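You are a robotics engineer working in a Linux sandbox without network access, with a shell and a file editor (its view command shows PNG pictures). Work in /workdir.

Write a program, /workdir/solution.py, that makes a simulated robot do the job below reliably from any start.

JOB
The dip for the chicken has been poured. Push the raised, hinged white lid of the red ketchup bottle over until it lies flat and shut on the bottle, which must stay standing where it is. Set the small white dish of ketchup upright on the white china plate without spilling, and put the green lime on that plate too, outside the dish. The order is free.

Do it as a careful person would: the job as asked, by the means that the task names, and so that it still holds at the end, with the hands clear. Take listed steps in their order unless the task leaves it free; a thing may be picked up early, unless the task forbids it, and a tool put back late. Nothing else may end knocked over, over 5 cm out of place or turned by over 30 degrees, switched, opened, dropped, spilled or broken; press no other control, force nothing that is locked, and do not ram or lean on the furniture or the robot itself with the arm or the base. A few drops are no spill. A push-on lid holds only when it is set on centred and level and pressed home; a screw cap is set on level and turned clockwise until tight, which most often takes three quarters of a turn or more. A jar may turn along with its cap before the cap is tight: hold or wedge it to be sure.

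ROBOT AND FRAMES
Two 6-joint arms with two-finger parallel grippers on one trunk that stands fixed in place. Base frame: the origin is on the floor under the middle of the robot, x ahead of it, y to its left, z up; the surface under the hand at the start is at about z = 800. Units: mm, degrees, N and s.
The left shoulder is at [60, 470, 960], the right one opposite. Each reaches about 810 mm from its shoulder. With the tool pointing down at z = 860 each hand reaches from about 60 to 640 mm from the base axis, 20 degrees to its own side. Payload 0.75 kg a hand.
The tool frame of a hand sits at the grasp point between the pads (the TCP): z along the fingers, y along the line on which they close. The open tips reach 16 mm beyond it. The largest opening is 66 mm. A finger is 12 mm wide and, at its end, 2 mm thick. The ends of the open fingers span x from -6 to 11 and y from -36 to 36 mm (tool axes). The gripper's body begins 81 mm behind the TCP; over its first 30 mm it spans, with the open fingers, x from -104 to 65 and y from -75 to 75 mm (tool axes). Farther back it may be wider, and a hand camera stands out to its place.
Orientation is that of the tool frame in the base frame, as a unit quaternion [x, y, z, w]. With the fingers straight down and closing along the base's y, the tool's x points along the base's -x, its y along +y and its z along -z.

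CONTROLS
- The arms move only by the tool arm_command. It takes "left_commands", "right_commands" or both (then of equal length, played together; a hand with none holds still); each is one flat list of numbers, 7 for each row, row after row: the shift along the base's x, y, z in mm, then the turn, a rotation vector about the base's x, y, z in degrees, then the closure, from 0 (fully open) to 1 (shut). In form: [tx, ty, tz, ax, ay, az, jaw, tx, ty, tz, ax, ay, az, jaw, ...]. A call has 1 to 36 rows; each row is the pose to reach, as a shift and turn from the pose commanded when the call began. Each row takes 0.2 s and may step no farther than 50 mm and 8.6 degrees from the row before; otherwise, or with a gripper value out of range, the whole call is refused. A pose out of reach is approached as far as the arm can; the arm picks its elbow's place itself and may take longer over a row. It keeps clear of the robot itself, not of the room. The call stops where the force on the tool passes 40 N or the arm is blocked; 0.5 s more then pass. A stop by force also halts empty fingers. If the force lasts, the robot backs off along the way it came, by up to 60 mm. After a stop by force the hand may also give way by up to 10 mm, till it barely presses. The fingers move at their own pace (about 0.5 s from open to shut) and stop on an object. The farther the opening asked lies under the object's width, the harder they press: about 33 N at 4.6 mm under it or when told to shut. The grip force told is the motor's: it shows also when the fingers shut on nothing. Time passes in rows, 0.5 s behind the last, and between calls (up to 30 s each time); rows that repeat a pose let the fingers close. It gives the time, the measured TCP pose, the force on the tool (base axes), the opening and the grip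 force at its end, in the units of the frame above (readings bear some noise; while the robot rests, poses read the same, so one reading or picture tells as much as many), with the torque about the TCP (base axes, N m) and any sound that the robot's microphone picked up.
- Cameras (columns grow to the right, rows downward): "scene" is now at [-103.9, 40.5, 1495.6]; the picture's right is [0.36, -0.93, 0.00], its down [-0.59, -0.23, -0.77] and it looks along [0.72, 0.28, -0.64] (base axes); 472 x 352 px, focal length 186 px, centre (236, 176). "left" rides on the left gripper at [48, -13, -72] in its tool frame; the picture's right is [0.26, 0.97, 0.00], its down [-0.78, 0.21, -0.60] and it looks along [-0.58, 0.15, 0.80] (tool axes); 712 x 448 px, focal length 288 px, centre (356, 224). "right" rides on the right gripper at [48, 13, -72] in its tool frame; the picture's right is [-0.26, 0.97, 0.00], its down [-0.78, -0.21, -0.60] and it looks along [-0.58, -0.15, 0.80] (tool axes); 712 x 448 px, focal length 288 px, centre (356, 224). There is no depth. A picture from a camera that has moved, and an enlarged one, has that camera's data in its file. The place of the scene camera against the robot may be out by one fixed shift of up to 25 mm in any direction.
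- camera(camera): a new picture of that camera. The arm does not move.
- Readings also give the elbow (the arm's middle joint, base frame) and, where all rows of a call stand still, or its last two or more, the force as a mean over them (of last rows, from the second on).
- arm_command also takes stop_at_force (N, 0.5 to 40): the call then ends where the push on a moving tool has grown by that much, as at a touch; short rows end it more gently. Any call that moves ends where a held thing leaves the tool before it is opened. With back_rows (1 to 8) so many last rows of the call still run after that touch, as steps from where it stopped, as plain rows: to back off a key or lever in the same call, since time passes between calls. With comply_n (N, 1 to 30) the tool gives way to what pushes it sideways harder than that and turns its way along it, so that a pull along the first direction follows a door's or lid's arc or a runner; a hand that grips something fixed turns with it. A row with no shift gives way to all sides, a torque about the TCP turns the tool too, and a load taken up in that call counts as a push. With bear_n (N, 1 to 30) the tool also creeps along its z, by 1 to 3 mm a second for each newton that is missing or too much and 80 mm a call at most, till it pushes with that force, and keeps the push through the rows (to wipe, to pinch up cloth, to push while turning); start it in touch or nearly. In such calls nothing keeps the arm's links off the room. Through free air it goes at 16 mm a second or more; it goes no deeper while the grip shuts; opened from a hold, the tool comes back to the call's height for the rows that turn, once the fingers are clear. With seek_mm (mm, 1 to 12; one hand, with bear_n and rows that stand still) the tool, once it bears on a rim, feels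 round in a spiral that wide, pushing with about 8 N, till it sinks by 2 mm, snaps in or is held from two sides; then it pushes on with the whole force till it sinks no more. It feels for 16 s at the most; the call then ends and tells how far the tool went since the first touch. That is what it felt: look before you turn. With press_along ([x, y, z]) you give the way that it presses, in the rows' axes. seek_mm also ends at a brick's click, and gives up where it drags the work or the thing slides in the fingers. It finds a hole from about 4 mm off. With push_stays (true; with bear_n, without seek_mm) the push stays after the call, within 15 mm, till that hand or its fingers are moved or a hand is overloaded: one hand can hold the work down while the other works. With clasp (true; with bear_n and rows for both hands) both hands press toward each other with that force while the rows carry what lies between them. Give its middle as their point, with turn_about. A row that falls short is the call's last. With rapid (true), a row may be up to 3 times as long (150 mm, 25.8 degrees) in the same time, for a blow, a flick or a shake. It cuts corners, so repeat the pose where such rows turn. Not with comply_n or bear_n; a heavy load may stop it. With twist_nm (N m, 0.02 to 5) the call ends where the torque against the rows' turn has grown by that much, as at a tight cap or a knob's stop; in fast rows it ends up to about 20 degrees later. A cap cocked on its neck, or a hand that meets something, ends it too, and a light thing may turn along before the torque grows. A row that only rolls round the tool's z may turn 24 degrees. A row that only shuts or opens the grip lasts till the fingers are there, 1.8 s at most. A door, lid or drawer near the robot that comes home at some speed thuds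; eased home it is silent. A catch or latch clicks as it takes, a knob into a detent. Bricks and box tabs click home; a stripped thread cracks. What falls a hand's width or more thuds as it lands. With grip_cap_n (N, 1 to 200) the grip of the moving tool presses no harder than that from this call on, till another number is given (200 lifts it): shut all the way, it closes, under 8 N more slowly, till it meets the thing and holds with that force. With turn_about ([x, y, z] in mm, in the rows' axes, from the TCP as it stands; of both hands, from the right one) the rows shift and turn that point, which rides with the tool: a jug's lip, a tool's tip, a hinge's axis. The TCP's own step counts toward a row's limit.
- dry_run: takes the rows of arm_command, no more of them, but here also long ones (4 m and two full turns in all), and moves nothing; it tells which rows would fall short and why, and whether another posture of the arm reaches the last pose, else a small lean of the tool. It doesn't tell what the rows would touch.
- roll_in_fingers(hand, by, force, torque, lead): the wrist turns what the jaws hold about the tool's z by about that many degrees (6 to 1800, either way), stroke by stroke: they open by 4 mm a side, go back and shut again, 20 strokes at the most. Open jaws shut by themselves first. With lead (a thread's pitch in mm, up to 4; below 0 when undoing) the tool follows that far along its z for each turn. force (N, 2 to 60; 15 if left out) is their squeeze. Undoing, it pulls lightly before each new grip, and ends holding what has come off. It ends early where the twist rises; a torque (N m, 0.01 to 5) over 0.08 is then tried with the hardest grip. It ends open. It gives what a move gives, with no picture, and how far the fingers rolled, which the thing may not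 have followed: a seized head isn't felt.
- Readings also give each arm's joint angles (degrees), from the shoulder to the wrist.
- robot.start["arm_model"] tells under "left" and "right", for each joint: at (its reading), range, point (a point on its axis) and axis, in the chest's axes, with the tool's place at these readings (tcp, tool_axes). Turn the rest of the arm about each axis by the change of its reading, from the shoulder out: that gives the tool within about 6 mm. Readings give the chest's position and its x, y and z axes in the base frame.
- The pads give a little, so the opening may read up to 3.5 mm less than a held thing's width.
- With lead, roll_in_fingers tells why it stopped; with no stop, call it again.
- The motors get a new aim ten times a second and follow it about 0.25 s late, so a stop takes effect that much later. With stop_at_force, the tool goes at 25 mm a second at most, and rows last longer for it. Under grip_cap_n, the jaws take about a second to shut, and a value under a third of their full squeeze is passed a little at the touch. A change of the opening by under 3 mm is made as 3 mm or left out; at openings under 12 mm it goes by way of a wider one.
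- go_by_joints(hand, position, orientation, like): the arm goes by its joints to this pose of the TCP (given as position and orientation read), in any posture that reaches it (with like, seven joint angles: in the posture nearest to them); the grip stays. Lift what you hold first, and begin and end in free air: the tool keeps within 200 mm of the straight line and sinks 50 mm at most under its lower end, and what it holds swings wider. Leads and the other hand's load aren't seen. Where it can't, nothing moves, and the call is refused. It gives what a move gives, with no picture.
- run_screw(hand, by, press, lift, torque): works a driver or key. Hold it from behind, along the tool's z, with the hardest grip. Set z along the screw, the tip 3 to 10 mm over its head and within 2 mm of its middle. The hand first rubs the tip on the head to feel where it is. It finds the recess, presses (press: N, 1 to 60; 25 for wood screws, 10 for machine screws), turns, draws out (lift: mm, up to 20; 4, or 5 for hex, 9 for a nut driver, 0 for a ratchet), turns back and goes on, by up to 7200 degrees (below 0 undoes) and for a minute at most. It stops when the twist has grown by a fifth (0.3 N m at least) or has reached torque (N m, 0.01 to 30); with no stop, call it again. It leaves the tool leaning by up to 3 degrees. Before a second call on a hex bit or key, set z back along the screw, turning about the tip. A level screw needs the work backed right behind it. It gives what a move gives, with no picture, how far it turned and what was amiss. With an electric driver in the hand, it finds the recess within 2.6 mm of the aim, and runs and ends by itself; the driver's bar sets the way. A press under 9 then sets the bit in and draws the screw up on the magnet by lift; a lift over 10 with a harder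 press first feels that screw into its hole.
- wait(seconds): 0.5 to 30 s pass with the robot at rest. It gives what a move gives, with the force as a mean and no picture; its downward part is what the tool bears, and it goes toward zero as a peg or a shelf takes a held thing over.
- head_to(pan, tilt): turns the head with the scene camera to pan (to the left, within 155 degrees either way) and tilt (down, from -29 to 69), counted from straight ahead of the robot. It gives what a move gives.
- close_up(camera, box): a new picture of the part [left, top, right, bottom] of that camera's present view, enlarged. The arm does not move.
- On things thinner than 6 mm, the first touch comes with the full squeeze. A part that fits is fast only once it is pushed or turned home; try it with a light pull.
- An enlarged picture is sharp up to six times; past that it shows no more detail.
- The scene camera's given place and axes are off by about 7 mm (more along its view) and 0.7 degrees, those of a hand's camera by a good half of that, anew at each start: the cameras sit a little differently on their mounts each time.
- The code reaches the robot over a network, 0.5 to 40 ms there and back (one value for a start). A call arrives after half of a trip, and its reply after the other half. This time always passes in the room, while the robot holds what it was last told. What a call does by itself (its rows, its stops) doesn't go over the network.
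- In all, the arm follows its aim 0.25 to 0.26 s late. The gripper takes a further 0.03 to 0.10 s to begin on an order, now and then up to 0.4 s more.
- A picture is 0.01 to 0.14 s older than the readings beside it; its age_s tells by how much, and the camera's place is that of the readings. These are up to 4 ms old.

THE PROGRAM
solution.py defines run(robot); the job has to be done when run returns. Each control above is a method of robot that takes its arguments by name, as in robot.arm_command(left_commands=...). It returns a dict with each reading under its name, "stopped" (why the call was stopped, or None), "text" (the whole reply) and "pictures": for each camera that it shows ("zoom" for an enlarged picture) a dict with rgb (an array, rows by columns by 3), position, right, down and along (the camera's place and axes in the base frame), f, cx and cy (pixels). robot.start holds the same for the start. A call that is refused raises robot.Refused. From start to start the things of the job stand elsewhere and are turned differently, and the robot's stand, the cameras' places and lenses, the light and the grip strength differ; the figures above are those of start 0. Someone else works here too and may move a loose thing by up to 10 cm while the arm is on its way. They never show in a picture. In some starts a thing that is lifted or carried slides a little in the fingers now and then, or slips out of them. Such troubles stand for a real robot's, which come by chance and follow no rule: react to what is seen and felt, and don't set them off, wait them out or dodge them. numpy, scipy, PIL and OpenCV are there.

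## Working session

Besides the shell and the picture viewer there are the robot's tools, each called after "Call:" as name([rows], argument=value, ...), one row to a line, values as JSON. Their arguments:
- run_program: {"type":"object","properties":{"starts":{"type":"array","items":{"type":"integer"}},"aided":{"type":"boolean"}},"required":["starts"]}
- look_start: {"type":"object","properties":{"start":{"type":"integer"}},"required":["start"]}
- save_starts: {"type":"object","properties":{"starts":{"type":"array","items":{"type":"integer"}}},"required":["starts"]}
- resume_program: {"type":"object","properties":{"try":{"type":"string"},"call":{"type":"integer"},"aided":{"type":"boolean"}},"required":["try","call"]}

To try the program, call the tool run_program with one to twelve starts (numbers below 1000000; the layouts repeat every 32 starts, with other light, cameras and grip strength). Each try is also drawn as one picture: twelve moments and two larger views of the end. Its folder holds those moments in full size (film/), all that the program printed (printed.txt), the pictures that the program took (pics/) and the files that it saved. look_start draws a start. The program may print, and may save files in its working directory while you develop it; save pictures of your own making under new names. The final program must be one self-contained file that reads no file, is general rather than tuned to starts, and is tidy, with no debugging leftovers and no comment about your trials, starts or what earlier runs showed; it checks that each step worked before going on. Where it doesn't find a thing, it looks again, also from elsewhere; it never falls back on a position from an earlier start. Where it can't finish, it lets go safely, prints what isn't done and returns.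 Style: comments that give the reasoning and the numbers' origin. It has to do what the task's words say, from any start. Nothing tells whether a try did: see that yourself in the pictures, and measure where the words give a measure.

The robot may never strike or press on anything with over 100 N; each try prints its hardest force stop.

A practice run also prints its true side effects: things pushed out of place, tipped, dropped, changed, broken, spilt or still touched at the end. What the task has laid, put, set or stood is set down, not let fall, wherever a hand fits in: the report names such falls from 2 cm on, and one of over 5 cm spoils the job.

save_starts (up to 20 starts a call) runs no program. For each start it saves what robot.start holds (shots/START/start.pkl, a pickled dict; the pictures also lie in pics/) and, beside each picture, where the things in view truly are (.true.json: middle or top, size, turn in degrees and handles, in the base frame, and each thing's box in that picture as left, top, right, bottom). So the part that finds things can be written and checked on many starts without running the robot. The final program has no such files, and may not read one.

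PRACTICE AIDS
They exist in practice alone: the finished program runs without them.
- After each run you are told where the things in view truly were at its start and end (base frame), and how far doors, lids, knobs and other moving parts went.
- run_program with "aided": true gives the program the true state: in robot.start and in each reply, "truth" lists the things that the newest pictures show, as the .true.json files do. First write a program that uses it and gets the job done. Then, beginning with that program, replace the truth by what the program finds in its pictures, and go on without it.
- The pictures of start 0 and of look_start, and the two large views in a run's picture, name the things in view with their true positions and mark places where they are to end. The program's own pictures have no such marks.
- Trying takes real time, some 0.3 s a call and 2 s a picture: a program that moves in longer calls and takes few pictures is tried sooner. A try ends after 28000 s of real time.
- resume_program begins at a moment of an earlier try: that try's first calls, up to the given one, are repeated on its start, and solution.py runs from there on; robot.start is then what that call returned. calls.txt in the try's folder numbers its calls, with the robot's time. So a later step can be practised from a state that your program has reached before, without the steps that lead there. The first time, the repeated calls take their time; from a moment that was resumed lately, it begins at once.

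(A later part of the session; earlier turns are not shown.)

View /tmp/m.png

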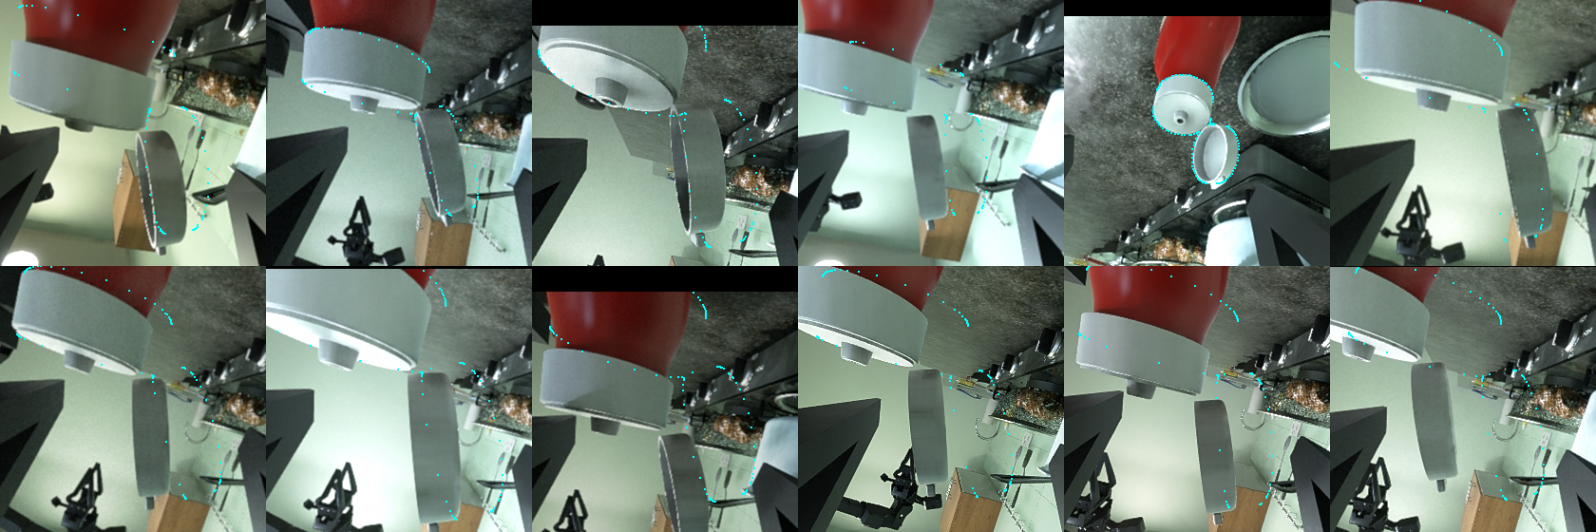

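```bash
cd /workdir; cat dev/mk.sh; wc -l dev/p*.py; cat dev/p1.py
```

```text
#!/bin/bash
cd /workdir/dev; cat p1.py p2.py p3.py > ../solution.py; python -c "import ast;ast.parse(open('/workdir/solution.py').read())"
  281 dev/p1.py
  210 dev/p2.py
  622 dev/p3.py
  552 dev/p3_old.py
   27 dev/plan1.py
 1692 total
"""Shut the ketchup bottle's lid, then set the dip dish and the lime on the plate.

The left arm does all of it.  The head camera tells roughly where things are.
The arm's readings are some millimetres and degrees off, so every approach is
measured again with the hand camera, against the fingertips that it also sees.
Units are mm, degrees and N; a thing's place is the middle of its underside.
"""
from itertools import product

import cv2
import numpy as np
from scipy import ndimage
from scipy.optimize import least_squares
from scipy.spatial.transform import Rotation
import pickle, time  # dev
LOG = open("log.txt", "w"); PICS = []; DATA = []; LAST = {}; SEEN = []  # dev
np.set_printoptions(precision=1, suppress=True, linewidth=200)  # dev
def log(*a): print(*a, file=LOG, flush=True)  # dev
def truth(r):  # dev
    out = [f"{t['name'][-6:]} {[round(v) for v in t['centre']]} " + (f"ang {t['now']}" if "now" in t else f"y{t['yaw']:.0f} t{t['tilt']}") for t in r.get("truth", []) if t["name"].startswith(("tomato", "dip", "serving", "lime"))]  # dev
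    new = [o for o in sorted(out) if o not in SEEN[-12:]]; SEEN.extend(new)  # dev
    if new: log("      TRUE", " | ".join(new))  # dev

UP = np.array([0.0, 0.0, 1.0])
COUNTER = 800.0


class Setback(Exception):
    """A step did not work; it may after a fresh look."""


# ---------------------------------------------------------------- geometry

def turn(axis, degrees):
    return Rotation.from_rotvec(np.asarray(axis, float) * degrees, degrees=True).as_matrix()


def rotvec(matrix):
    return Rotation.from_matrix(matrix).as_rotvec(degrees=True)


def heading(degrees):
    return np.array([np.cos(np.radians(degrees)), np.sin(np.radians(degrees)), 0.0])


def bearing(vector):
    return np.degrees(np.arctan2(vector[1], vector[0]))


def flat(vector):
    """Length on the counter's plane."""
    return np.linalg.norm(np.asarray(vector)[..., :2], axis=-1)


def uprighting(up):
    """The turn that brings a slightly tilted axis upright."""
    return turn(np.cross(up, UP), np.degrees(1))


def lean(towards, tilt=0.0):
    """Fingers down, swung by tilt to the heading given, closing across it.

    The hand camera is then on the side that the fingers point away from.
    """
    return turn(UP, towards) @ turn([0, 1, 0], 180.0 - tilt)


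def circle(radius, height, count=120):
    a = np.linspace(0, 2 * np.pi, count, endpoint=False)
    return np.column_stack([radius * np.cos(a), radius * np.sin(a), np.full(count, height)])


def turned(profile, count=120):
    """Points on a round body with this (radius, height) profile."""
    return np.concatenate([circle(r, h, count) for r, h in profile])


# --------------------------------------------------------------- the things
# All sizes are measured from the hand camera's pictures.

PLATE = turned([(95, 24), (95, 22.5)], 180)
PLATE_FLOOR = 6.0                 # height of the flat middle, 54 mm in radius
DISH = turned([(42.5, 29.3), (41.7, 30), (40.3, 22), (36.5, 14), (30, 6)])
DISH_MOUTH = circle(39.7, 29.7)
KETCHUP = circle(35.0, 17.0)
WALL_SLOPE = 14.0                 # the dish's wall flares by this near the rim
PINCH = (36.3, 20.0)              # radius and height of the fingertips on it
LIME_HEIGHT = 46.0
LIME = turned([(np.cos(a), np.sin(a)) for a in np.radians(np.arange(-84, 85, 7))], 60)
LIME = LIME * [28.2, 24.0, 23.5]  # about its middle, the long axis along x
CAP = turned([(21, 180.7), (21, 195.5)])
LID_TOP = 207.7
LID = turned([(21, 196.7), (21, LID_TOP - 1.5), (19.5, LID_TOP)])
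HINGE = np.array([20.0, 0.0, 197.0])


CAMERA = np.array([48.0, -13.0, -72.0])     # the left hand's camera, in the tool's axes


def finger(side, width):
    """Corners of a wedge round one finger, in the tool's axes."""
    return np.array([[x, side * (width / 2 + y), z]
                     for z, half, thick in ((16, 5, 1.5), (-45, 17, 30))
                     for x in (-half, half) for y in (0, thick)])


def hand_points(width):
    """Points all over the fingers, the gripper's body and the wrist."""
    wedges = [finger(side, width) for side in (-1, 1)]
    fingers = [w[:4] + s * (w[4:] - w[:4]) for w in wedges for s in np.linspace(0, 1.5, 7)]
    body = [[x, y, z] for x in np.linspace(-104, 75, 8) for y in np.linspace(-75, 75, 7)
            for z in (-81, -120)]
    return np.concatenate(fingers + [body, turned([(60, -160), (60, -200)], 12)])


# ------------------------------------------------------------------ the arm

UPPER, FORE, WRIST, BEND = 305.9, 300.0, 199.8, 11.25   # from robot.start["arm_model"]
# The joints' ranges less a margin; the wrist stays bent, as it is singular when straight.
LOWEST = np.array([-165, -95, 22, -120, 11, -168])
HIGHEST = np.array([165, 66, 172, 120, 120, 168])
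STILL = np.array([0.08, 0.08, 0.12, 0.4, 0.25, 0.4])    # joint errors worth about 1 mm
STIFFNESS = np.array([150, 140, 215, 10, 37, 10.0])     # N m per radian, measured


def slack(q):
    """How far each joint sags, and how far friction holds it back, in degrees.

    Both grow with the weight that the joint bears; the factors are fitted to
    the difference between commanded and read joint angles.
    """
    upper, fore, tool = np.sin(np.radians([q[1] + BEND, q[1] + q[2], q[1] + q[2] + q[4]]))
    sag = [0, 1.1 * upper + 0.72 * fore + 0.31 * tool, 0.33 * fore + 0.08 * tool, 0, 0.2 * tool, 0]
    drag = [0.19, max(0.42 * upper + 0.88 * fore, 0.4), 0.48, 0.15, 0.2, 0.25]
    return np.array(sag), np.array(drag)


class Arm:
    """One arm, driven so that it comes to rest where it is sent.

    Commands are planned by joints, where sag and friction can be added in
    advance, and what is left over is learnt from each move.
    """

    def __init__(self, robot, name):
        self.robot, self.name = robot, name
        self.side = 1 if name == "left" else -1
        self.shoulder = np.array([60.0, 470.0 * self.side, 960.0])
        self.level = np.eye(3)      # turns the tool's orientation as read into the true one
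        self.sag, self.drag = np.zeros(6), np.zeros(6)
        self.opening = 66.0
        self.heard = ""
        self.read(robot.start)
        self.anchor()

    def read(self, reply):
        self.p = np.array(reply[self.name + "_position"], float)
        self.read_axes = Rotation.from_quat(reply[self.name + "_orientation"]).as_matrix()
        self.q = np.array(reply[self.name + "_joint angles"], float)[[0, 1, 3, 4, 5, 6]]
        self.width = reply[self.name + "_width"]
        self.reply = reply  # dev

    @property
    def axes(self):
        return self.level @ self.read_axes

    def towards(self, point):
        return bearing(point - self.shoulder)

    def pose_of(self, q):
        swing = turn(UP, -self.side * q[0])
        fore = swing @ turn([0, 1, 0], q[1] + q[2])
        hand = Rotation.from_euler("ZYZ", q[3:] * [-self.side, 1, -self.side], degrees=True)
        axes = fore @ hand.as_matrix()
        upper = swing @ turn([0, 1, 0], q[1] + BEND)
        return self.shoulder + UPPER * upper[:, 2] + FORE * fore[:, 2] + WRIST * axes[:, 2], axes

    def joints_for(self, p, axes):
        """Joint angles for a pose, or None where it is out of range."""
        axes = self.level.T @ axes
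        wrist = p - WRIST * axes[:, 2] - self.shoulder
        cosine = (wrist @ wrist - UPPER ** 2 - FORE ** 2) / (2 * UPPER * FORE)
        if abs(cosine) > 1:
            return None
        elbow = np.arccos(cosine)
        rise = np.arctan2(flat(wrist), wrist[2]) - np.arctan2(FORE * np.sin(elbow), UPPER + FORE * cosine)
        fore = turn(UP, bearing(wrist)) @ turn([0, 1, 0], np.degrees(rise + elbow))
        hand = Rotation.from_matrix(fore.T @ axes).as_euler("ZYZ", degrees=True)
        q = np.r_[-self.side * bearing(wrist), np.degrees(rise) - BEND, np.degrees(elbow) + BEND,
                  hand * [-self.side, 1, -self.side]]
        return q if (q > LOWEST).all() and (q < HIGHEST).all() else None

    def anchor(self, rise=3.0):
        """Make the commanded pose known: rows count from it, and no reading tells it."""
        self.aim = self.q - slack(self.q)[0] - self.sag
        p, axes = self.pose_of(self.aim)
        p = p + rise * UP
        self.read(self.robot.go_by_joints(
            hand=self.name, position=p.tolist(),
            orientation=Rotation.from_matrix(axes).as_quat().tolist()))
        for _ in range(4):
            here, turned_to = self.pose_of(self.aim)
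            miss = np.r_[p - here, rotvec(axes @ turned_to.T)]
            self.aim += np.linalg.lstsq(self.jacobian(self.aim), miss, rcond=None)[0]

    def jacobian(self, q):
        """The tool's shift (mm) and turn (degrees) for a degree of each joint."""
        p, axes = self.pose_of(q)
        moved = [self.pose_of(q + 0.01 * step) for step in np.eye(6)]
        return np.array([np.r_[m - p, rotvec(a @ axes.T)] for m, a in moved]).T / 0.01

    def send(self, aims, **options):
        """Command these joint angles in turn, in rows within the step limits."""
        rows, last = [], self.aim
        for aim in aims:
            (p, axes), (to, to_axes) = self.pose_of(last), self.pose_of(aim)
            count = 1 + int(max(np.linalg.norm(to - p) / 42, np.linalg.norm(rotvec(to_axes @ axes.T)) / 7.5))
            rows += list(np.linspace(last, aim, count + 1)[1:])
            last = aim
        for first in range(0, len(rows), 36):
            part = rows[first:first + 36]
            p, axes = self.pose_of(self.aim)
            commands = [[*(to - p), *rotvec(to_axes @ axes.T), 1 - self.opening / 66]
                        for to, to_axes in map(self.pose_of, part)]
            reply = self.robot.arm_command(
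                **{self.name + "_commands": np.ravel(commands).tolist()}, **options)
            self.read(reply)
            self.aim = part[-1]
            self.heard += " ".join(line for line in reply["text"].split("\n") if "heard" in line)
            extra = [l for l in reply["text"].split("\n") if not l.startswith(("left_", "right_", "chest", "head", "clock", "left joints", "right joints", "stops so"))]  # dev
            if extra: log("   !!", extra, reply["stopped"])  # dev
            if reply["stopped"] or "out of reach" in reply["text"]:
                self.anchor(12.0)
                raise Setback("the arm was stopped: %s" % (reply["stopped"] or "out of reach"))

    def grip(self, opening, rows=3, **options):
        self.opening = opening
        self.send([self.aim] * rows, **options)
        log("grip", opening, "->", self.width, self.reply[self.name + "_grasp_force"]); truth(self.reply)  # dev

    def between(self, poses, step, start=None):
        """Poses along straight legs through those given, a step or 5 degrees apart."""
        p, axes = start or (self.p, self.axes)
        way = []
        for to, to_axes in poses:
            twist = rotvec(to_axes @ axes.T)
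            count = 1 + int(max(np.linalg.norm(to - p) / step, np.linalg.norm(twist) / 5))
            way += [(p + s * (to - p), turn(twist, s) @ axes) for s in np.linspace(0, 1, count + 1)[1:]]
            p, axes = to, to_axes
        return way

    def move(self, *poses, step=22.0, free=True):
        """Go through the poses, a step in each row; free says that nothing is touched."""
        goals = [self.joints_for(*pose) for pose in self.between(poses, step)]
        if any(goal is None for goal in goals):
            raise Setback("a pose is out of reach")
        q, aim, way, aims = self.q, self.aim, np.zeros(6), []
        q0 = self.q  # dev
        for goal in goals:
            # A joint is turned round only where that is worth a millimetre.
            moving = (abs(goal - q) > STILL) | (np.sign(goal - q) == way)
            way = np.where(moving, np.sign(goal - q), way)
            q = np.where(moving, goal, q)
            sag, drag = slack(goal)
            aim = np.where(moving, goal - sag - self.sag + way * drag * (1 + self.drag), aim)
            aims.append(aim)
        self.send(aims + [aim])
        if free:
            miss = (self.q - q) * abs(way)
            self.sag += 0.45 * miss
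            self.drag = np.clip(self.drag - 0.2 * way * miss / drag, -0.4, 0.5)
        DATA.append((self.q, self.q - self.aim, way, self.q - q0, free))  # dev
        log(f"  t={self.reply['clock']} to", poses[-1][0], "err", self.p - poses[-1][0], rotvec(self.axes @ poses[-1][1].T), "F", np.array(self.reply[self.name + "_ft_force"]), "w", self.width, "q", self.q.round().astype(int), way.astype(int))  # dev

    def press(self, rest, force):
        """Aim off the resting command by just what the joints yield under a downward force."""
        lever = np.degrees(self.jacobian(self.q)[2]) / 1000     # metres for a radian
        aim = rest - np.degrees(force * lever / STIFFNESS)
        self.send([(self.aim + aim) / 2, aim, aim])
        log("press", force, self.p, np.array(self.reply[self.name + "_ft_force"]), self.heard); truth(self.reply)  # dev
```

```bash
cd /workdir; cat dev/p2.py
```

```text
# ------------------------------------------------------------------- seeing

class View:
    """A picture, the pinhole camera that took it, and the colours in it."""

    def __init__(self, picture):
        self.origin = np.array(picture["position"], float)
        axes = np.column_stack([picture["right"], picture["down"], picture["along"]])
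        self.axes = Rotation.from_matrix(axes).as_matrix()
        self.f = float(picture["f"])
        self.centre = np.array([picture["cx"], picture["cy"]], float) - 0.5
        rgb = cv2.GaussianBlur(picture["rgb"].astype(np.float32), (0, 0), 0.7)
        r, g, b = np.moveaxis(rgb, 2, 0)
        low, self.bright = rgb.min(2), rgb.max(2)
        self.free = np.ones(r.shape, np.float32)    # 0 where the hand is in the way
        # Ratios, so that the light's strength matters little.  The onion is bluer
        # than ketchup, and the pale green of walls and steel is far bluer than the lime.
        self.colour = {
            "white": np.clip((low - 50) / 90, 0, 1) * (low > 0.55 * self.bright),
            "red": (r > 50) & (g < 0.45 * r) & (b < g + 0.12 * r),
            "green": (g > 45) & (b < 0.55 * g) & (r < 1.02 * g) & (r > 0.3 * g),
        }
        # Each of these falls off at the edge of a thing of that colour.
        self.shade = {"white": low, "pale": 60 * np.log(low + 20), "red": r - g, "green": g - b}

    def pixel(self, points):
        d = (np.asarray(points) - self.origin) @ self.axes
        return self.centre + self.f * d[..., :2] / np.maximum(d[..., 2:], 1.0)

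    def sample(self, image, pixels):
        uv = np.clip(pixels, -9, 9999).astype(np.float32)
        return cv2.remap(image.astype(np.float32), uv[..., 0], uv[..., 1], cv2.INTER_LINEAR)

    def hide(self, points):
        hull = cv2.convexHull(self.pixel(points).astype(np.int32))
        cv2.fillConvexPoly(self.free, hull, 0)
        cv2.polylines(self.free, [hull], True, 0, 9)

    def box(self, points):
        """The box round these points, for a close-up."""
        pixels = np.clip(self.pixel(points), 0, self.free.shape[::-1])
        return np.r_[pixels.min(0), pixels.max(0)].astype(int).tolist()


# What each thing looks like from above, as rings round its axis: the colour,
# the ring's height and radii, and the colour's share there that scores 0 and 1.
# The plate's dark outer ring rules out the larger cooker lid, and the want of
# red round the dish rules out the bottle's label.
LOOKS = {
    "plate": [("white", 20, 62, 85, 0, 1), ("white", 24, 105, 120, 0.9, 0)],
    "dish": [("red", 18, 0, 24, 0.2, 1), ("white", 28, 35, 43, 0.05, 0.4), ("red", 18, 48, 75, 0.15, 0)],
    "lime": [("green", 23, 0, 18, 0, 1), ("green", 23, 38, 50, 0.7, 0)],
    "bottle": [("red", 115, 0, 21, 0, 1), ("red", 143, 0, 9, 0, 1), ("white", 180, 0, 14, 0, 1)],
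    "cap": [("red", 150, 0, 9, 0, 1), ("white", 190, 0, 18, 0, 1)],
}
CELL = 3.0


def grid(middle, span):
    steps = np.arange(-span, span + 0.1, CELL)
    x, y = np.meshgrid(middle[0] + steps, middle[1] + steps, indexing="ij")
    return np.dstack([x, y, np.full(x.shape, middle[2])])


def spot(view, thing, near, span):
    """The place within span of near that looks most like the thing, and its score (0 to 1)."""
    places = grid(near, span + 120)
    score = 1.0 * (flat(places - near) <= span)
    for colour, height, inner, outer, bad, good in LOOKS[thing]:
        pixels = view.pixel(places + height * UP)
        free = view.sample(view.free, pixels)
        radius = flat(grid([0, 0, 0], outer // CELL * CELL))
        ring = ((radius >= inner) & (radius <= outer)).astype(np.float32)
        ring /= ring.sum()
        hits = cv2.filter2D(free * view.sample(view.colour[colour], pixels), -1, ring)
        share = hits / np.maximum(cv2.filter2D(free, -1, ring), 0.35)
        score *= np.clip((share - bad) / (good - bad), 0, 1)
    score = cv2.GaussianBlur(score, (0, 0), 1.5)
    best = np.unravel_index(score.argmax(), score.shape)
    return places[best], score[best]


AROUND = circle(1, 0, 72)[:, :2]


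def support(view, points):
    """How far the points reach in each direction of the picture."""
    return view.pixel(points) @ AROUND.T


def within(view, points, body):
    return (support(view, points) < support(view, body).max(0)).all(1)


def edges(view, shade, pixels, reach):
    """For outline pixels, how far outward the sharpest fall in shade lies, and its size."""
    t = np.arange(-reach - 1, reach + 1.01, 0.5)
    line = pixels[:, None] + AROUND[:, None] * t[:, None]
    side = (AROUND[:, ::-1] * [1, -1])[:, None]
    value = sum(view.sample(view.shade[shade], line + k * side) for k in (-1, 0, 1)) / 3
    free = view.sample(view.free, line) > 0.99
    fall = (value[:, :-4] - value[:, 4:]) * (free[:, :-4] & free[:, 4:])
    k = np.clip(fall.argmax(1), 1, fall.shape[1] - 2)
    a, b, c = (fall[np.arange(len(k)), k + j] for j in (-1, 0, 1))
    return t[k + 2] + np.clip(0.25 * (a - c) / np.minimum(a - 2 * b + c, -1e-6), -0.5, 0.5), b


def fit(view, model, start, spread, capture=10.0, tolerance=1.0):
    """Fit a model's outlines to the picture's edges, from coarse to fine.

    model(x) lists convex parts as (shade, points, test of which points show).
    x is held near start by spread, and edges are sought up to capture (mm) away.
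    Gives x, the number of outline points that lie within tolerance (pixels) of
    an edge, and the number that were in view.
    """
    x = np.array(start, float)
    distance = np.linalg.norm(model(x)[0][1].mean(0) - view.origin)
    for reach in np.geomspace(capture * view.f / distance, 2.5, 6):
        picks, normals, wanted, in_view = [], [], [], 0
        for shade, points, shows in model(x):
            index = support(view, points).argmax(0)
            pixels = view.pixel(points[index])
            usable = (view.sample(view.free, pixels[None])[0] > 0.99) & shows(points[index])
            offset, strength = edges(view, shade, pixels, reach)
            good = usable & (strength > 12)     # well over the cameras' grain
            picks.append(index[good])
            normals.append(AROUND[good])
            wanted.append(((pixels * AROUND).sum(1) + offset)[good])
            in_view += usable.sum()
        normals, wanted = np.concatenate(normals), np.concatenate(wanted)

        def misses(x):
            points = np.concatenate([part[1][index] for part, index in zip(model(x), picks)])
            return (view.pixel(points) * normals).sum(1) - wanted

        def cost(x):    # Cauchy's loss, so that foreign edges pull little
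            miss, scale = misses(x), tolerance * reach / 5
            return np.r_[np.sign(miss) * scale * np.sqrt(np.log1p((miss / scale) ** 2)),
                         (x - start) / spread]

        x = least_squares(cost, x, max_nfev=12, xtol=1e-4, ftol=1e-4).x
    return x, (abs(misses(x)) < tolerance).sum(), in_view


def all_show(points):
    return np.ones(len(points), bool)


def tipped(x):
    return turn([x[3], x[4], 0], 1)


def plate_model(view):
    """x: place, tilt about x and y."""
    return lambda x: [("white", x[:3] + PLATE @ tipped(x).T, all_show)]


def dish_model(view):
    """x: place, tilt about x and y.  The near wall hides some of the ketchup's edge."""
    def model(x):
        body, ketchup, mouth = (x[:3] + part @ tipped(x).T for part in (DISH, KETCHUP, DISH_MOUTH))
        return [("white", body, all_show),
                ("red", ketchup, lambda points: within(view, points, mouth)),
                ("red", mouth, lambda points: within(view, points, ketchup))]
    return model


def lime_model(view):
    """x: place, heading of the long axis."""
    return lambda x: [("green", x[:3] + LIME_HEIGHT / 2 * UP + LIME @ turn(UP, x[3]).T, all_show)]


def cap_model(view):
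    """x: the bottle's place, the heading of its hinge side, how far the lid is open."""
    def model(x):
        lid = HINGE + (LID - HINGE) @ turn([0, 1, 0], x[4]).T
        cap, lid = (x[:3] + part @ turn(UP, x[3]).T for part in (CAP, lid))
        return [("pale", cap, lambda points: ~within(view, points, lid)),
                ("pale", lid, lambda points: ~within(view, points, cap))]
    return model


def mount_shift(view, p, axes, width):
    """Where the hand camera really sits, as a shift in the tool's axes, or None.

    view shows both fingertips dark against the plate.  Each is compared with
    its two inner corners, in the directions in which those stand out farthest.
    """
    dark = view.bright < 0.45 * np.percentile(view.bright, 70)      # shadows are lighter
    labels, count = ndimage.label(dark)
    if count < 2:
        return None
    largest = 1 + np.argsort(np.bincount(labels.ravel())[1:])[-2:]
    blobs = sorted((np.argwhere(labels == k)[:, ::-1] for k in largest), key=lambda b: b[:, 0].mean())
    fans = [np.array([heading(a)[:2] for a in fan])
            for fan in ((-60, -40, -20, 0, 10), (-100, -120, -140, -155, -168))]
    # Blur rounds a corner off by about 0.7 pixels.
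    seen = np.ravel([(blob @ fan.T).max(0) + 0.7 for blob, fan in zip(blobs, fans)])

    def misses(shift):
        corners = [p + (finger(side, width)[[0, 2]] - shift) @ axes.T for side in (-1, 1)]
        return np.ravel([(view.pixel(c) @ fan.T).max(0) for c, fan in zip(corners, fans)]) - seen

    result = least_squares(misses, np.zeros(3))
    log("mount", result.x, result.fun * 100 / view.f)  # dev
    # The tips are about 100 mm from the camera; a good fit is within half a millimetre there.
    good = abs(result.fun).max() * 100 / view.f < 0.6 and np.linalg.norm(result.x) < 16
    return result.x if good else None
```

```bash
cd /workdir; sed -n 1,400p dev/p3.py
```

```text
# ------------------------------------------------------------------ the job

# The plate's well is about 130 mm across and the dish and the lime take 140 at
# the height of the dish's rim, so they go on opposite sides of the middle.
DISH_OFF_MIDDLE = 26.0
LIME_FROM_DISH = 72.0
RADIUS = {"plate": 95.0, "dish": 43.0, "lime": 29.0}
LOW_CARRY = 36.0                  # clears the plate's rim (24 mm), and a slip falls little
HIGH_CARRY = 64.0                 # clears a lime or a garlic bulb too
LIME_GRIP = 16.0                  # N: ample for a 70 g fruit, and no bruise
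HELD_WIDTH = {"dish": 0.7, "lime": 33.0}    # fingers narrower than this have lost the thing


class Job:
    def __init__(self, robot):
        self.robot = robot
        self.arm = None
        self.mount = np.zeros(3)        # the hand camera's shift on its mount
        self.scene_shift = np.zeros(3)  # from the head camera's places to the hand's
        self.at = {}                    # where each thing was last seen
        self.clutter = np.zeros((0, 3))
        self.wall = 600.0               # the left wall's y, kept cautious until it is seen
        self.hinge, self.lid_angle = None, 110.0
        self.lime_heading = 0.0
        self.dish_up = UP
        self.dish_on_plate = None       # the dish's offset from the plate's middle
        self.grasp_axes = None
        self.held = None                # what the hand holds, where in the tool's axes,
        self.in_tool = None             # and where it was taken from
        self.taken_from = None
        self.done = set()

    # ---- looking

    def survey(self, *things):
        """Find the things with the head camera, turning the head until all have shown."""
        missing = list(things)
        for pan, tilt in ((15, 50), (35, 55), (-5, 42), (20, 68)):
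            self.robot.head_to(pan=pan, tilt=tilt)
            view = View(self.robot.camera(camera="scene")["pictures"]["scene"])
            view.origin += self.scene_shift
            for thing in tuple(missing):
                place, score = spot(view, thing, np.array([380.0, 200.0, COUNTER]), 480)
                log("survey", thing, place, round(score, 2))  # dev
                if score > 0.55:
                    self.at[thing] = place
                    missing.remove(thing)
            if not len(self.clutter):
                self.map_clutter(view)
            if not missing:
                return
        raise Setback("could not find the " + " and the ".join(missing))

    def map_clutter(self, view):
        """Note all that stands out from the dark counter, and the wall on the left."""
        places = grid([450.0, 350.0, COUNTER + 15], 450)
        bright = cv2.medianBlur(view.sample(view.bright, view.pixel(places)), 5)
        ahead = abs(places[:, 0, 0] - 450) < 170
        stands_out = bright > 1.6 * np.percentile(bright[ahead], 35) + 12
        walled = (stands_out[ahead].mean(0) > 0.8) & (places[0, :, 1] > self.arm.shoulder[1])
        if walled.any():
            self.wall = places[0, walled.argmax(), 1]
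        self.clutter = places[::2, ::2][stands_out[::2, ::2]]
        for thing in RADIUS.keys() & self.at.keys():
            self.clutter = self.clutter[flat(self.clutter - self.at[thing]) > RADIUS[thing] + 16]
        log("wall", self.wall, "clutter", len(self.clutter))  # dev

    def in_the_way(self, *others):
        """The clutter, with the outlines of these things added."""
        outlines = [self.at[thing] + circle(RADIUS[thing], 0, 36) for thing in others if thing in self.at]
        return np.concatenate([self.clutter] + outlines)

    def look(self, box=None):
        """A picture of the hand camera, or a close-up, placed as truly as is known."""
        arm = self.arm
        if box is None:
            picture = self.robot.camera(camera=arm.name)["pictures"][arm.name]
        else:
            picture = self.robot.close_up(camera=arm.name, box=box)["pictures"]["zoom"]
        view = View(picture)
        view.origin = arm.p + arm.level @ (view.origin + arm.read_axes @ self.mount - arm.p)
        view.axes = arm.level @ view.axes
        for side in (-1, 1):
            view.hide(arm.p + finger(side, arm.width) @ arm.axes.T)
        PICS.append(dict(pic=picture, origin=view.origin.copy(), axes=view.axes.copy(), p=arm.p, R=arm.axes, w=arm.width, fits=[], truth=LAST.get("truth"))); view.note = PICS[-1]["fits"]; truth(LAST)  # dev
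        return view

    def best_fit(self, view, thing, model, extras, spread, least, **options):
        """Fit the thing where it was last seen, else where the picture suggests.

        extras are first guesses for the model's numbers after the place, and
        least is the number of outline points that must lie on edges.
        """
        known = self.at["bottle" if thing == "cap" else thing]
        for searched in (False, True):
            place = spot(view, thing, known, 150)[0] if searched else known
            x, count, in_view = max(
                (fit(view, model, np.r_[place, extra], spread, **options) for extra in extras),
                key=lambda result: 2 * result[1] - result[2])
            log(f"see {thing} #{len(PICS) - 1}", x, count, in_view, "searched" * searched); view.note.append((thing, x))  # dev
            # The size gives the distance, so a wrong thing comes out at a wrong height.
            if count >= max(least, 0.5 * in_view) and abs(x[2] - known[2]) < 28:
                return x
        return None

    def relevel(self, view, x):
        """What stands flat but looks tilted shows the tilt of the hand's readings."""
        back, arm = tipped(x).T, self.arm
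        arm.level = back @ arm.level
        view.origin, view.axes = arm.p + back @ (view.origin - arm.p), back @ view.axes
        log("level", rotvec(arm.level))  # dev
        return arm.p + back @ (x[:3] - arm.p)

    def see_plate(self, view, whole=True):
        # Past a held thing only short arcs of the rim show: its height and tilt are then kept as known.
        spread, least = ([30, 30, 30, 5, 5], 25) if whole else ([30, 30, 3, 0.3, 0.3], 6)
        x = self.best_fit(view, "plate", plate_model(view), [(0, 0)], spread, least, capture=25.0)
        if x is None or flat(x[3:]) > 9:
            return False
        self.at["plate"] = self.relevel(view, x) if whole else x[:3]
        return True

    def see_dish(self, view, level=False):
        # The hand keeps it level, and against the plate its outline says little about its tilt.
        tilt = 1.5 if self.held else 5
        x = self.best_fit(view, "dish", dish_model(view), [(0, 0)], [30, 30, 30, tilt, tilt], 30)
        if x is None:
            return False
        level = level and flat(x[3:]) < 6
        self.at["dish"] = self.relevel(view, x) if level else x[:3]
        self.dish_up = UP if level else tipped(x) @ UP
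        return True

    def see_lime(self, view):
        # A lime is only roughly an ellipsoid, hence the wider tolerance.
        headings = [(self.lime_heading + a,) for a in (0, 60, 120)]
        x = self.best_fit(view, "lime", lime_model(view), headings, [30, 30, 30, 60], 22, tolerance=2.5)
        if x is None:
            return False
        self.at["lime"], self.lime_heading = x[:3], x[3]
        return True

    def see_cap(self, view):
        guesses = [(self.hinge or 0.0, angle) for angle in (0, 30, 70, 110, 145)]
        if self.hinge is None:
            guesses += [(a, 110) for a in range(30, 360, 30)]
        x = self.best_fit(view, "cap", cap_model(view), guesses, [30, 30, 30, 8, 20], 36, capture=13.0)
        if x is None:
            return False
        self.at["bottle"], self.lid_angle = x[:3], x[4]
        if self.lid_angle > 45 or self.hinge is None:   # a lid that lies nearly flat hardly shows its hinge
            self.hinge = x[3]
        return True

    def find(self, thing, vantage, see):
        """Go to look at a thing until it is seen where it was expected; gives that view."""
        lost = thing not in self.at
        for _ in range(4):
            if lost:
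                self.stand_clear()
                self.survey(thing)
            expected = self.at[thing]
            self.travel(*vantage())
            view = self.look()
            lost = not see(view)
            if not lost and flat(self.at[thing] - expected) < 25:
                return view
        raise Setback("could not get a good look at the " + thing)

    # ---- choosing poses

    def room(self, p, axes):
        """The hand's distance from the bottle and the wall."""
        points = p + hand_points(self.arm.width) @ axes.T
        if "bottle" not in self.at:
            return self.wall - points[:, 1].max()
        height = points[:, 2] - self.at["bottle"][2]
        # The body is 82 mm wide; a raised lid stands out by 47 mm and up to 240.
        radius, top = (47, 240) if self.lid_angle > 20 else (np.where(height < 170, 43, 25), 212)
        gap = np.hypot(np.maximum(flat(points - self.at["bottle"]) - radius, 0), np.maximum(height - top, 0))
        return min(gap.min(), self.wall - points[:, 1].max())

    def awkwardness(self, pose, touching):
        """Small for a pose with room round the hand and joints far from their ends."""
        q = self.arm.joints_for(*pose)
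        room = np.inf if touching else self.room(*pose)
        if q is None or room < 10:
            return np.inf
        return ((q[5] / 110) ** 2 + (q[3] / 60) ** 2 + (max(35 - q[4], 0) / 15) ** 2
                + (max(abs(q[2] - 100) - 50, 0) / 9) ** 2 + (max(50 - room, 0) / 15) ** 2)

    def choose(self, options, what, touching=False):
        """Of (poses, extra cost) pairs, the poses that suit the arm best.

        touching says that they are meant to touch the bottle.
        """
        costs = [max(self.awkwardness(pose, touching) for pose in poses) + extra for poses, extra in options]
        if not np.isfinite(min(costs)):
            raise Setback("the arm cannot reach to " + what)
        log("choose", what, int(np.argmin(costs)), round(min(costs), 2))  # dev
        return options[int(np.argmin(costs))][0]

    def travel(self, p, axes):
        """Take the empty hand to a pose: up, across by the joints while it opens, and down."""
        arm = self.arm
        if self.held:
            raise Setback("the hand still holds the " + self.held)
        least = min(25, self.room(arm.p, arm.axes) - 3, self.room(p, axes) - 3)
        for height in COUNTER + np.array([105, 135, 170, 210, 250, 290]):
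            ends = [(np.maximum(e, [-np.inf, -np.inf, height]), a) for e, a in ((arm.p, arm.axes), (p, axes))]
            joints = [arm.joints_for(*end) for end in ends]
            if joints[0] is None or joints[1] is None:
                continue
            count = 2 + int(abs(joints[1] - joints[0]).max() / 4)
            across = [(e, arm.level @ a) for e, a in map(arm.pose_of, np.linspace(*joints, count))]
            if all(self.room(*pose) > least and pose[0][2] > COUNTER + 95 for pose in across):
                if ends[0][0][2] > arm.p[2] + 5:
                    arm.move(ends[0])       # the fingers open only once they are clear
                arm.opening = 66.0
                arm.move(*across[1:], (p, axes), step=35.0)
                return
        raise Setback("no clear way for the hand")

    def stand_clear(self):
        """Lift the hand to the left, out of the head camera's view of the counter."""
        p = np.array([300.0, 400.0, COUNTER + 300])
        self.travel(p, lean(self.arm.towards(p)))

    # ---- getting ready

    def take_arms(self):
        right = Arm(self.robot, "right")
        if right.p[1] > -400:       # it may start above the bottle
            right.move((np.array([280.0, -470.0, max(right.p[2], 1150.0)]), right.axes), step=35.0)
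        self.arm = Arm(self.robot, "left")

    def over_plate(self):
        """From here the whole plate shows, behind the fingertips."""
        towards = self.arm.towards(self.at["plate"])
        leans = [(lean(towards + a, tilt), tilt / 10) for a in (0, -30, 30) for tilt in (0, 12, 24)]
        return self.choose([([(self.at["plate"] + 15 * UP - axes @ [-52, 17, 150], axes)], extra)
                            for axes, extra in leans], "the plate")[0]

    def calibrate(self):
        """Find the hand camera's true place from the fingertips, seen against the plate."""
        arm = self.arm
        for opening in (44.0, 32.0, 38.0):
            self.find("plate", self.over_plate, self.see_plate)
            # The line of sight through the tips is to meet the plate's middle.
            p, axes = self.over_plate()
            arm.opening = opening
            arm.move((p + axes @ [18, 0, 22], axes))
            tips = np.concatenate([finger(side, arm.width)[:4] for side in (-1, 1)])
            window = np.concatenate([tips + [x, y, 0] for x in (-11, 11) for y in (-9, 9)])
            view = self.look(self.look().box(arm.p + window @ arm.axes.T))
            shift = mount_shift(view, arm.p, arm.axes, arm.width)
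            if shift is not None:
                self.mount += shift
                self.see_plate(self.look())
                return
        raise Setback("the fingertips do not show against the plate")

    # ---- the lid

    def cap_vantage(self, distance):
        """Look down at the cap from its side, which shows the lid's angle and has the counter behind it.

        The camera looks 37 degrees off the fingers; the cap is put 20 degrees
        above the picture's middle, clear of them and of the picture's edge.
        """
        top = self.at["bottle"] + LID_TOP * UP
        options = []
        for aside, down in product((20, 10, 0), (42, 38, 34, 30, 26)):
            towards = self.arm.towards(top) - aside
            axes = lean(towards - 8, 90 - down - 37 + 20)
            camera = top - distance * lean(towards, 90 - down)[:, 2]
            options.append(([(camera - axes @ CAMERA, axes)], (42 - down) / 5 + (20 - aside) / 15))
        return self.choose(options, "look at the cap")[0]

    def find_cap(self):
        """From afar at first; that look also tells how far the head camera's places are out."""
        if not self.scene_shift.any():
            from_scene = self.at.get("bottle")
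            self.find("bottle", lambda: self.cap_vantage(205), self.see_cap)
            if from_scene is not None:
                self.scene_shift = (self.at["bottle"] - from_scene) * [1, 1, 0]
                for thing in {"dish", "lime"} & self.at.keys():
                    self.at[thing] = self.at[thing] + self.scene_shift
                self.clutter += self.scene_shift
        self.find("bottle", lambda: self.cap_vantage(172), self.see_cap)

    def on_lid(self, angle, radius, gap):
        """A point off the top of the lid when it is open by this angle, so far from the hinge."""
        point = HINGE + turn([0, 1, 0], angle) @ [-radius, 0, LID_TOP - HINGE[2] + gap]
        return self.at["bottle"] + turn(UP, self.hinge) @ point

    def swing_lid(self):
        """Straddle the lid with the open fingers pointing along its hinge, and swing it onto its catch.

        The flat inside of one finger then pushes square to the lid.  A finger
        that slanted across it could jam on its edge, and about half a newton
        up there tips the bottle.
        """
        arm = self.arm
        arc = [self.on_lid(angle, 25, 3) for angle in np.linspace(self.lid_angle, 12, 11)]
        behind = arc[0] + 18 * heading(self.hinge)
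        above = np.r_[behind[:2], self.at["bottle"][2] + 265]
        options = []
        for side, skew, tilt in product((1, -1), (0, 7, 14), (62, 68, 74)):
            axes = lean(self.hinge - side * (90 - skew), tilt)
            poses = [(tip - axes @ [0, side * 33, 16], axes) for tip in [above, behind] + arc]
            options.append((poses, (skew / 7) ** 2 + ((tilt - 70) / 8) ** 2))
        poses = self.choose(options, "swing the lid", touching=True)
        self.travel(*poses[0])
        arm.move(poses[1], step=10.0)
        if "truth" in self.robot.start: self.look()  # dev
        arm.move(*poses[2:], step=5.0, free=False)
        if "truth" in self.robot.start: self.look()  # dev
        self.lid_angle = 12.0
        arm.move((arm.p + 35 * UP, arm.axes), step=12.0)

    def pressing(self, gap, tilt):
        """The shut fingers' lower corner 30 mm from the hinge: good leverage, yet over the bottle's foot.

        They lean straight away from the shoulder, where the wrist is stiffest.
        """
        tip = self.on_lid(0, 30, gap)
        axes = lean(self.arm.towards(tip), tilt)
        return tip - axes @ [5, 0, 16], axes

    def hover_over_lid(self):
        """Measure the cap from right above it, where the hand's errors cancel; gives the fingers' tilt."""
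        arm = self.arm
        poses = self.choose([([self.pressing(gap, tilt) for gap in (34, 16)], tilt / 15)
                             for tilt in range(38, 60, 3)], "press the lid", touching=True)
        arm.opening = 0.0
        arm.move(*poses, step=12.0)
        expected = self.at["bottle"]
        if not self.see_cap(self.look()) or flat(self.at["bottle"] - expected) > 15:
            raise Setback("the cap is not where it was")
        if self.lid_angle > 20:
            raise Setback("the lid has not swung over")
        return np.degrees(np.arccos(-poses[1][1][2, 2]))

    def press_lid(self, tilt):
        """The catch's force is unknown: press a little harder each time, till it clicks."""
        arm = self.arm
        arm.move(self.pressing(6, tilt), self.pressing(-3, tilt), step=3.0, free=False)
        rest, touch = arm.aim, arm.p
        for force in (2, 4, 6, 8, 10, 13, 16, 19, 22):
            if "click" in arm.heard or np.linalg.norm(arm.p - touch) > 9:   # or the bottle gives way
                break
            arm.press(rest, force)
        arm.send(np.linspace(arm.aim, rest, 4)[1:])

    def shut_lid(self):
        arm = self.arm
        self.find_cap()
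        if self.lid_angle > 20:
            arm.heard = ""
            self.swing_lid()
        tilt = self.hover_over_lid()
        # Resting on its catch, the lid stands 5 degrees open; the picture tells that to within 2.
        if "click" not in arm.heard or self.lid_angle > 3:
            arm.heard = ""
            self.press_lid(tilt)
            self.hover_over_lid()
        if self.lid_angle > (4.5 if "click" in arm.heard else 2.5):
            raise Setback("the lid is still open")
        self.done.add("lid")
        arm.move((arm.p + 25 * UP, arm.axes))

    # ---- picking up

    def dish_poses(self, axes):
        """To look from, to start in from, and to pinch the wall.  axes lean like the wall."""
        out, tilt = heading(bearing(-axes[:, 2])), uprighting(self.dish_up).T
        pinch = PINCH[0] * out + PINCH[1] * UP - 16 * axes[:, 2]
        return [(self.at["dish"] + tilt @ p, tilt @ axes)
                for p in (110 * UP + 20 * out, pinch - 30 * axes[:, 2], pinch)]

    def dish_vantage(self):
        """The dish is wider than the gripper opens, so it is taken by the wall, on a free side."""
        things = self.in_the_way("lime", "plate")
        self.dish_up = UP
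        options = []
        for out in range(0, 360, 15):
            gap = flat(things - self.at["dish"] - 62 * heading(out)).min()
            for roll in (90, -90):
                axes = lean(out + 180, WALL_SLOPE) @ turn(UP, roll)
                options.append((self.dish_poses(axes), (max(45 - gap, 0) / 10) ** 2))
        p, self.grasp_axes = self.choose(options, "the dish")[0]
        return p, self.grasp_axes

    def pick_dish(self):
        arm = self.arm
        self.find("dish", self.dish_vantage, lambda view: self.see_dish(view, level=True))
        arm.opening = 24.0
        arm.move(self.dish_poses(self.grasp_axes)[1], step=15.0)
```

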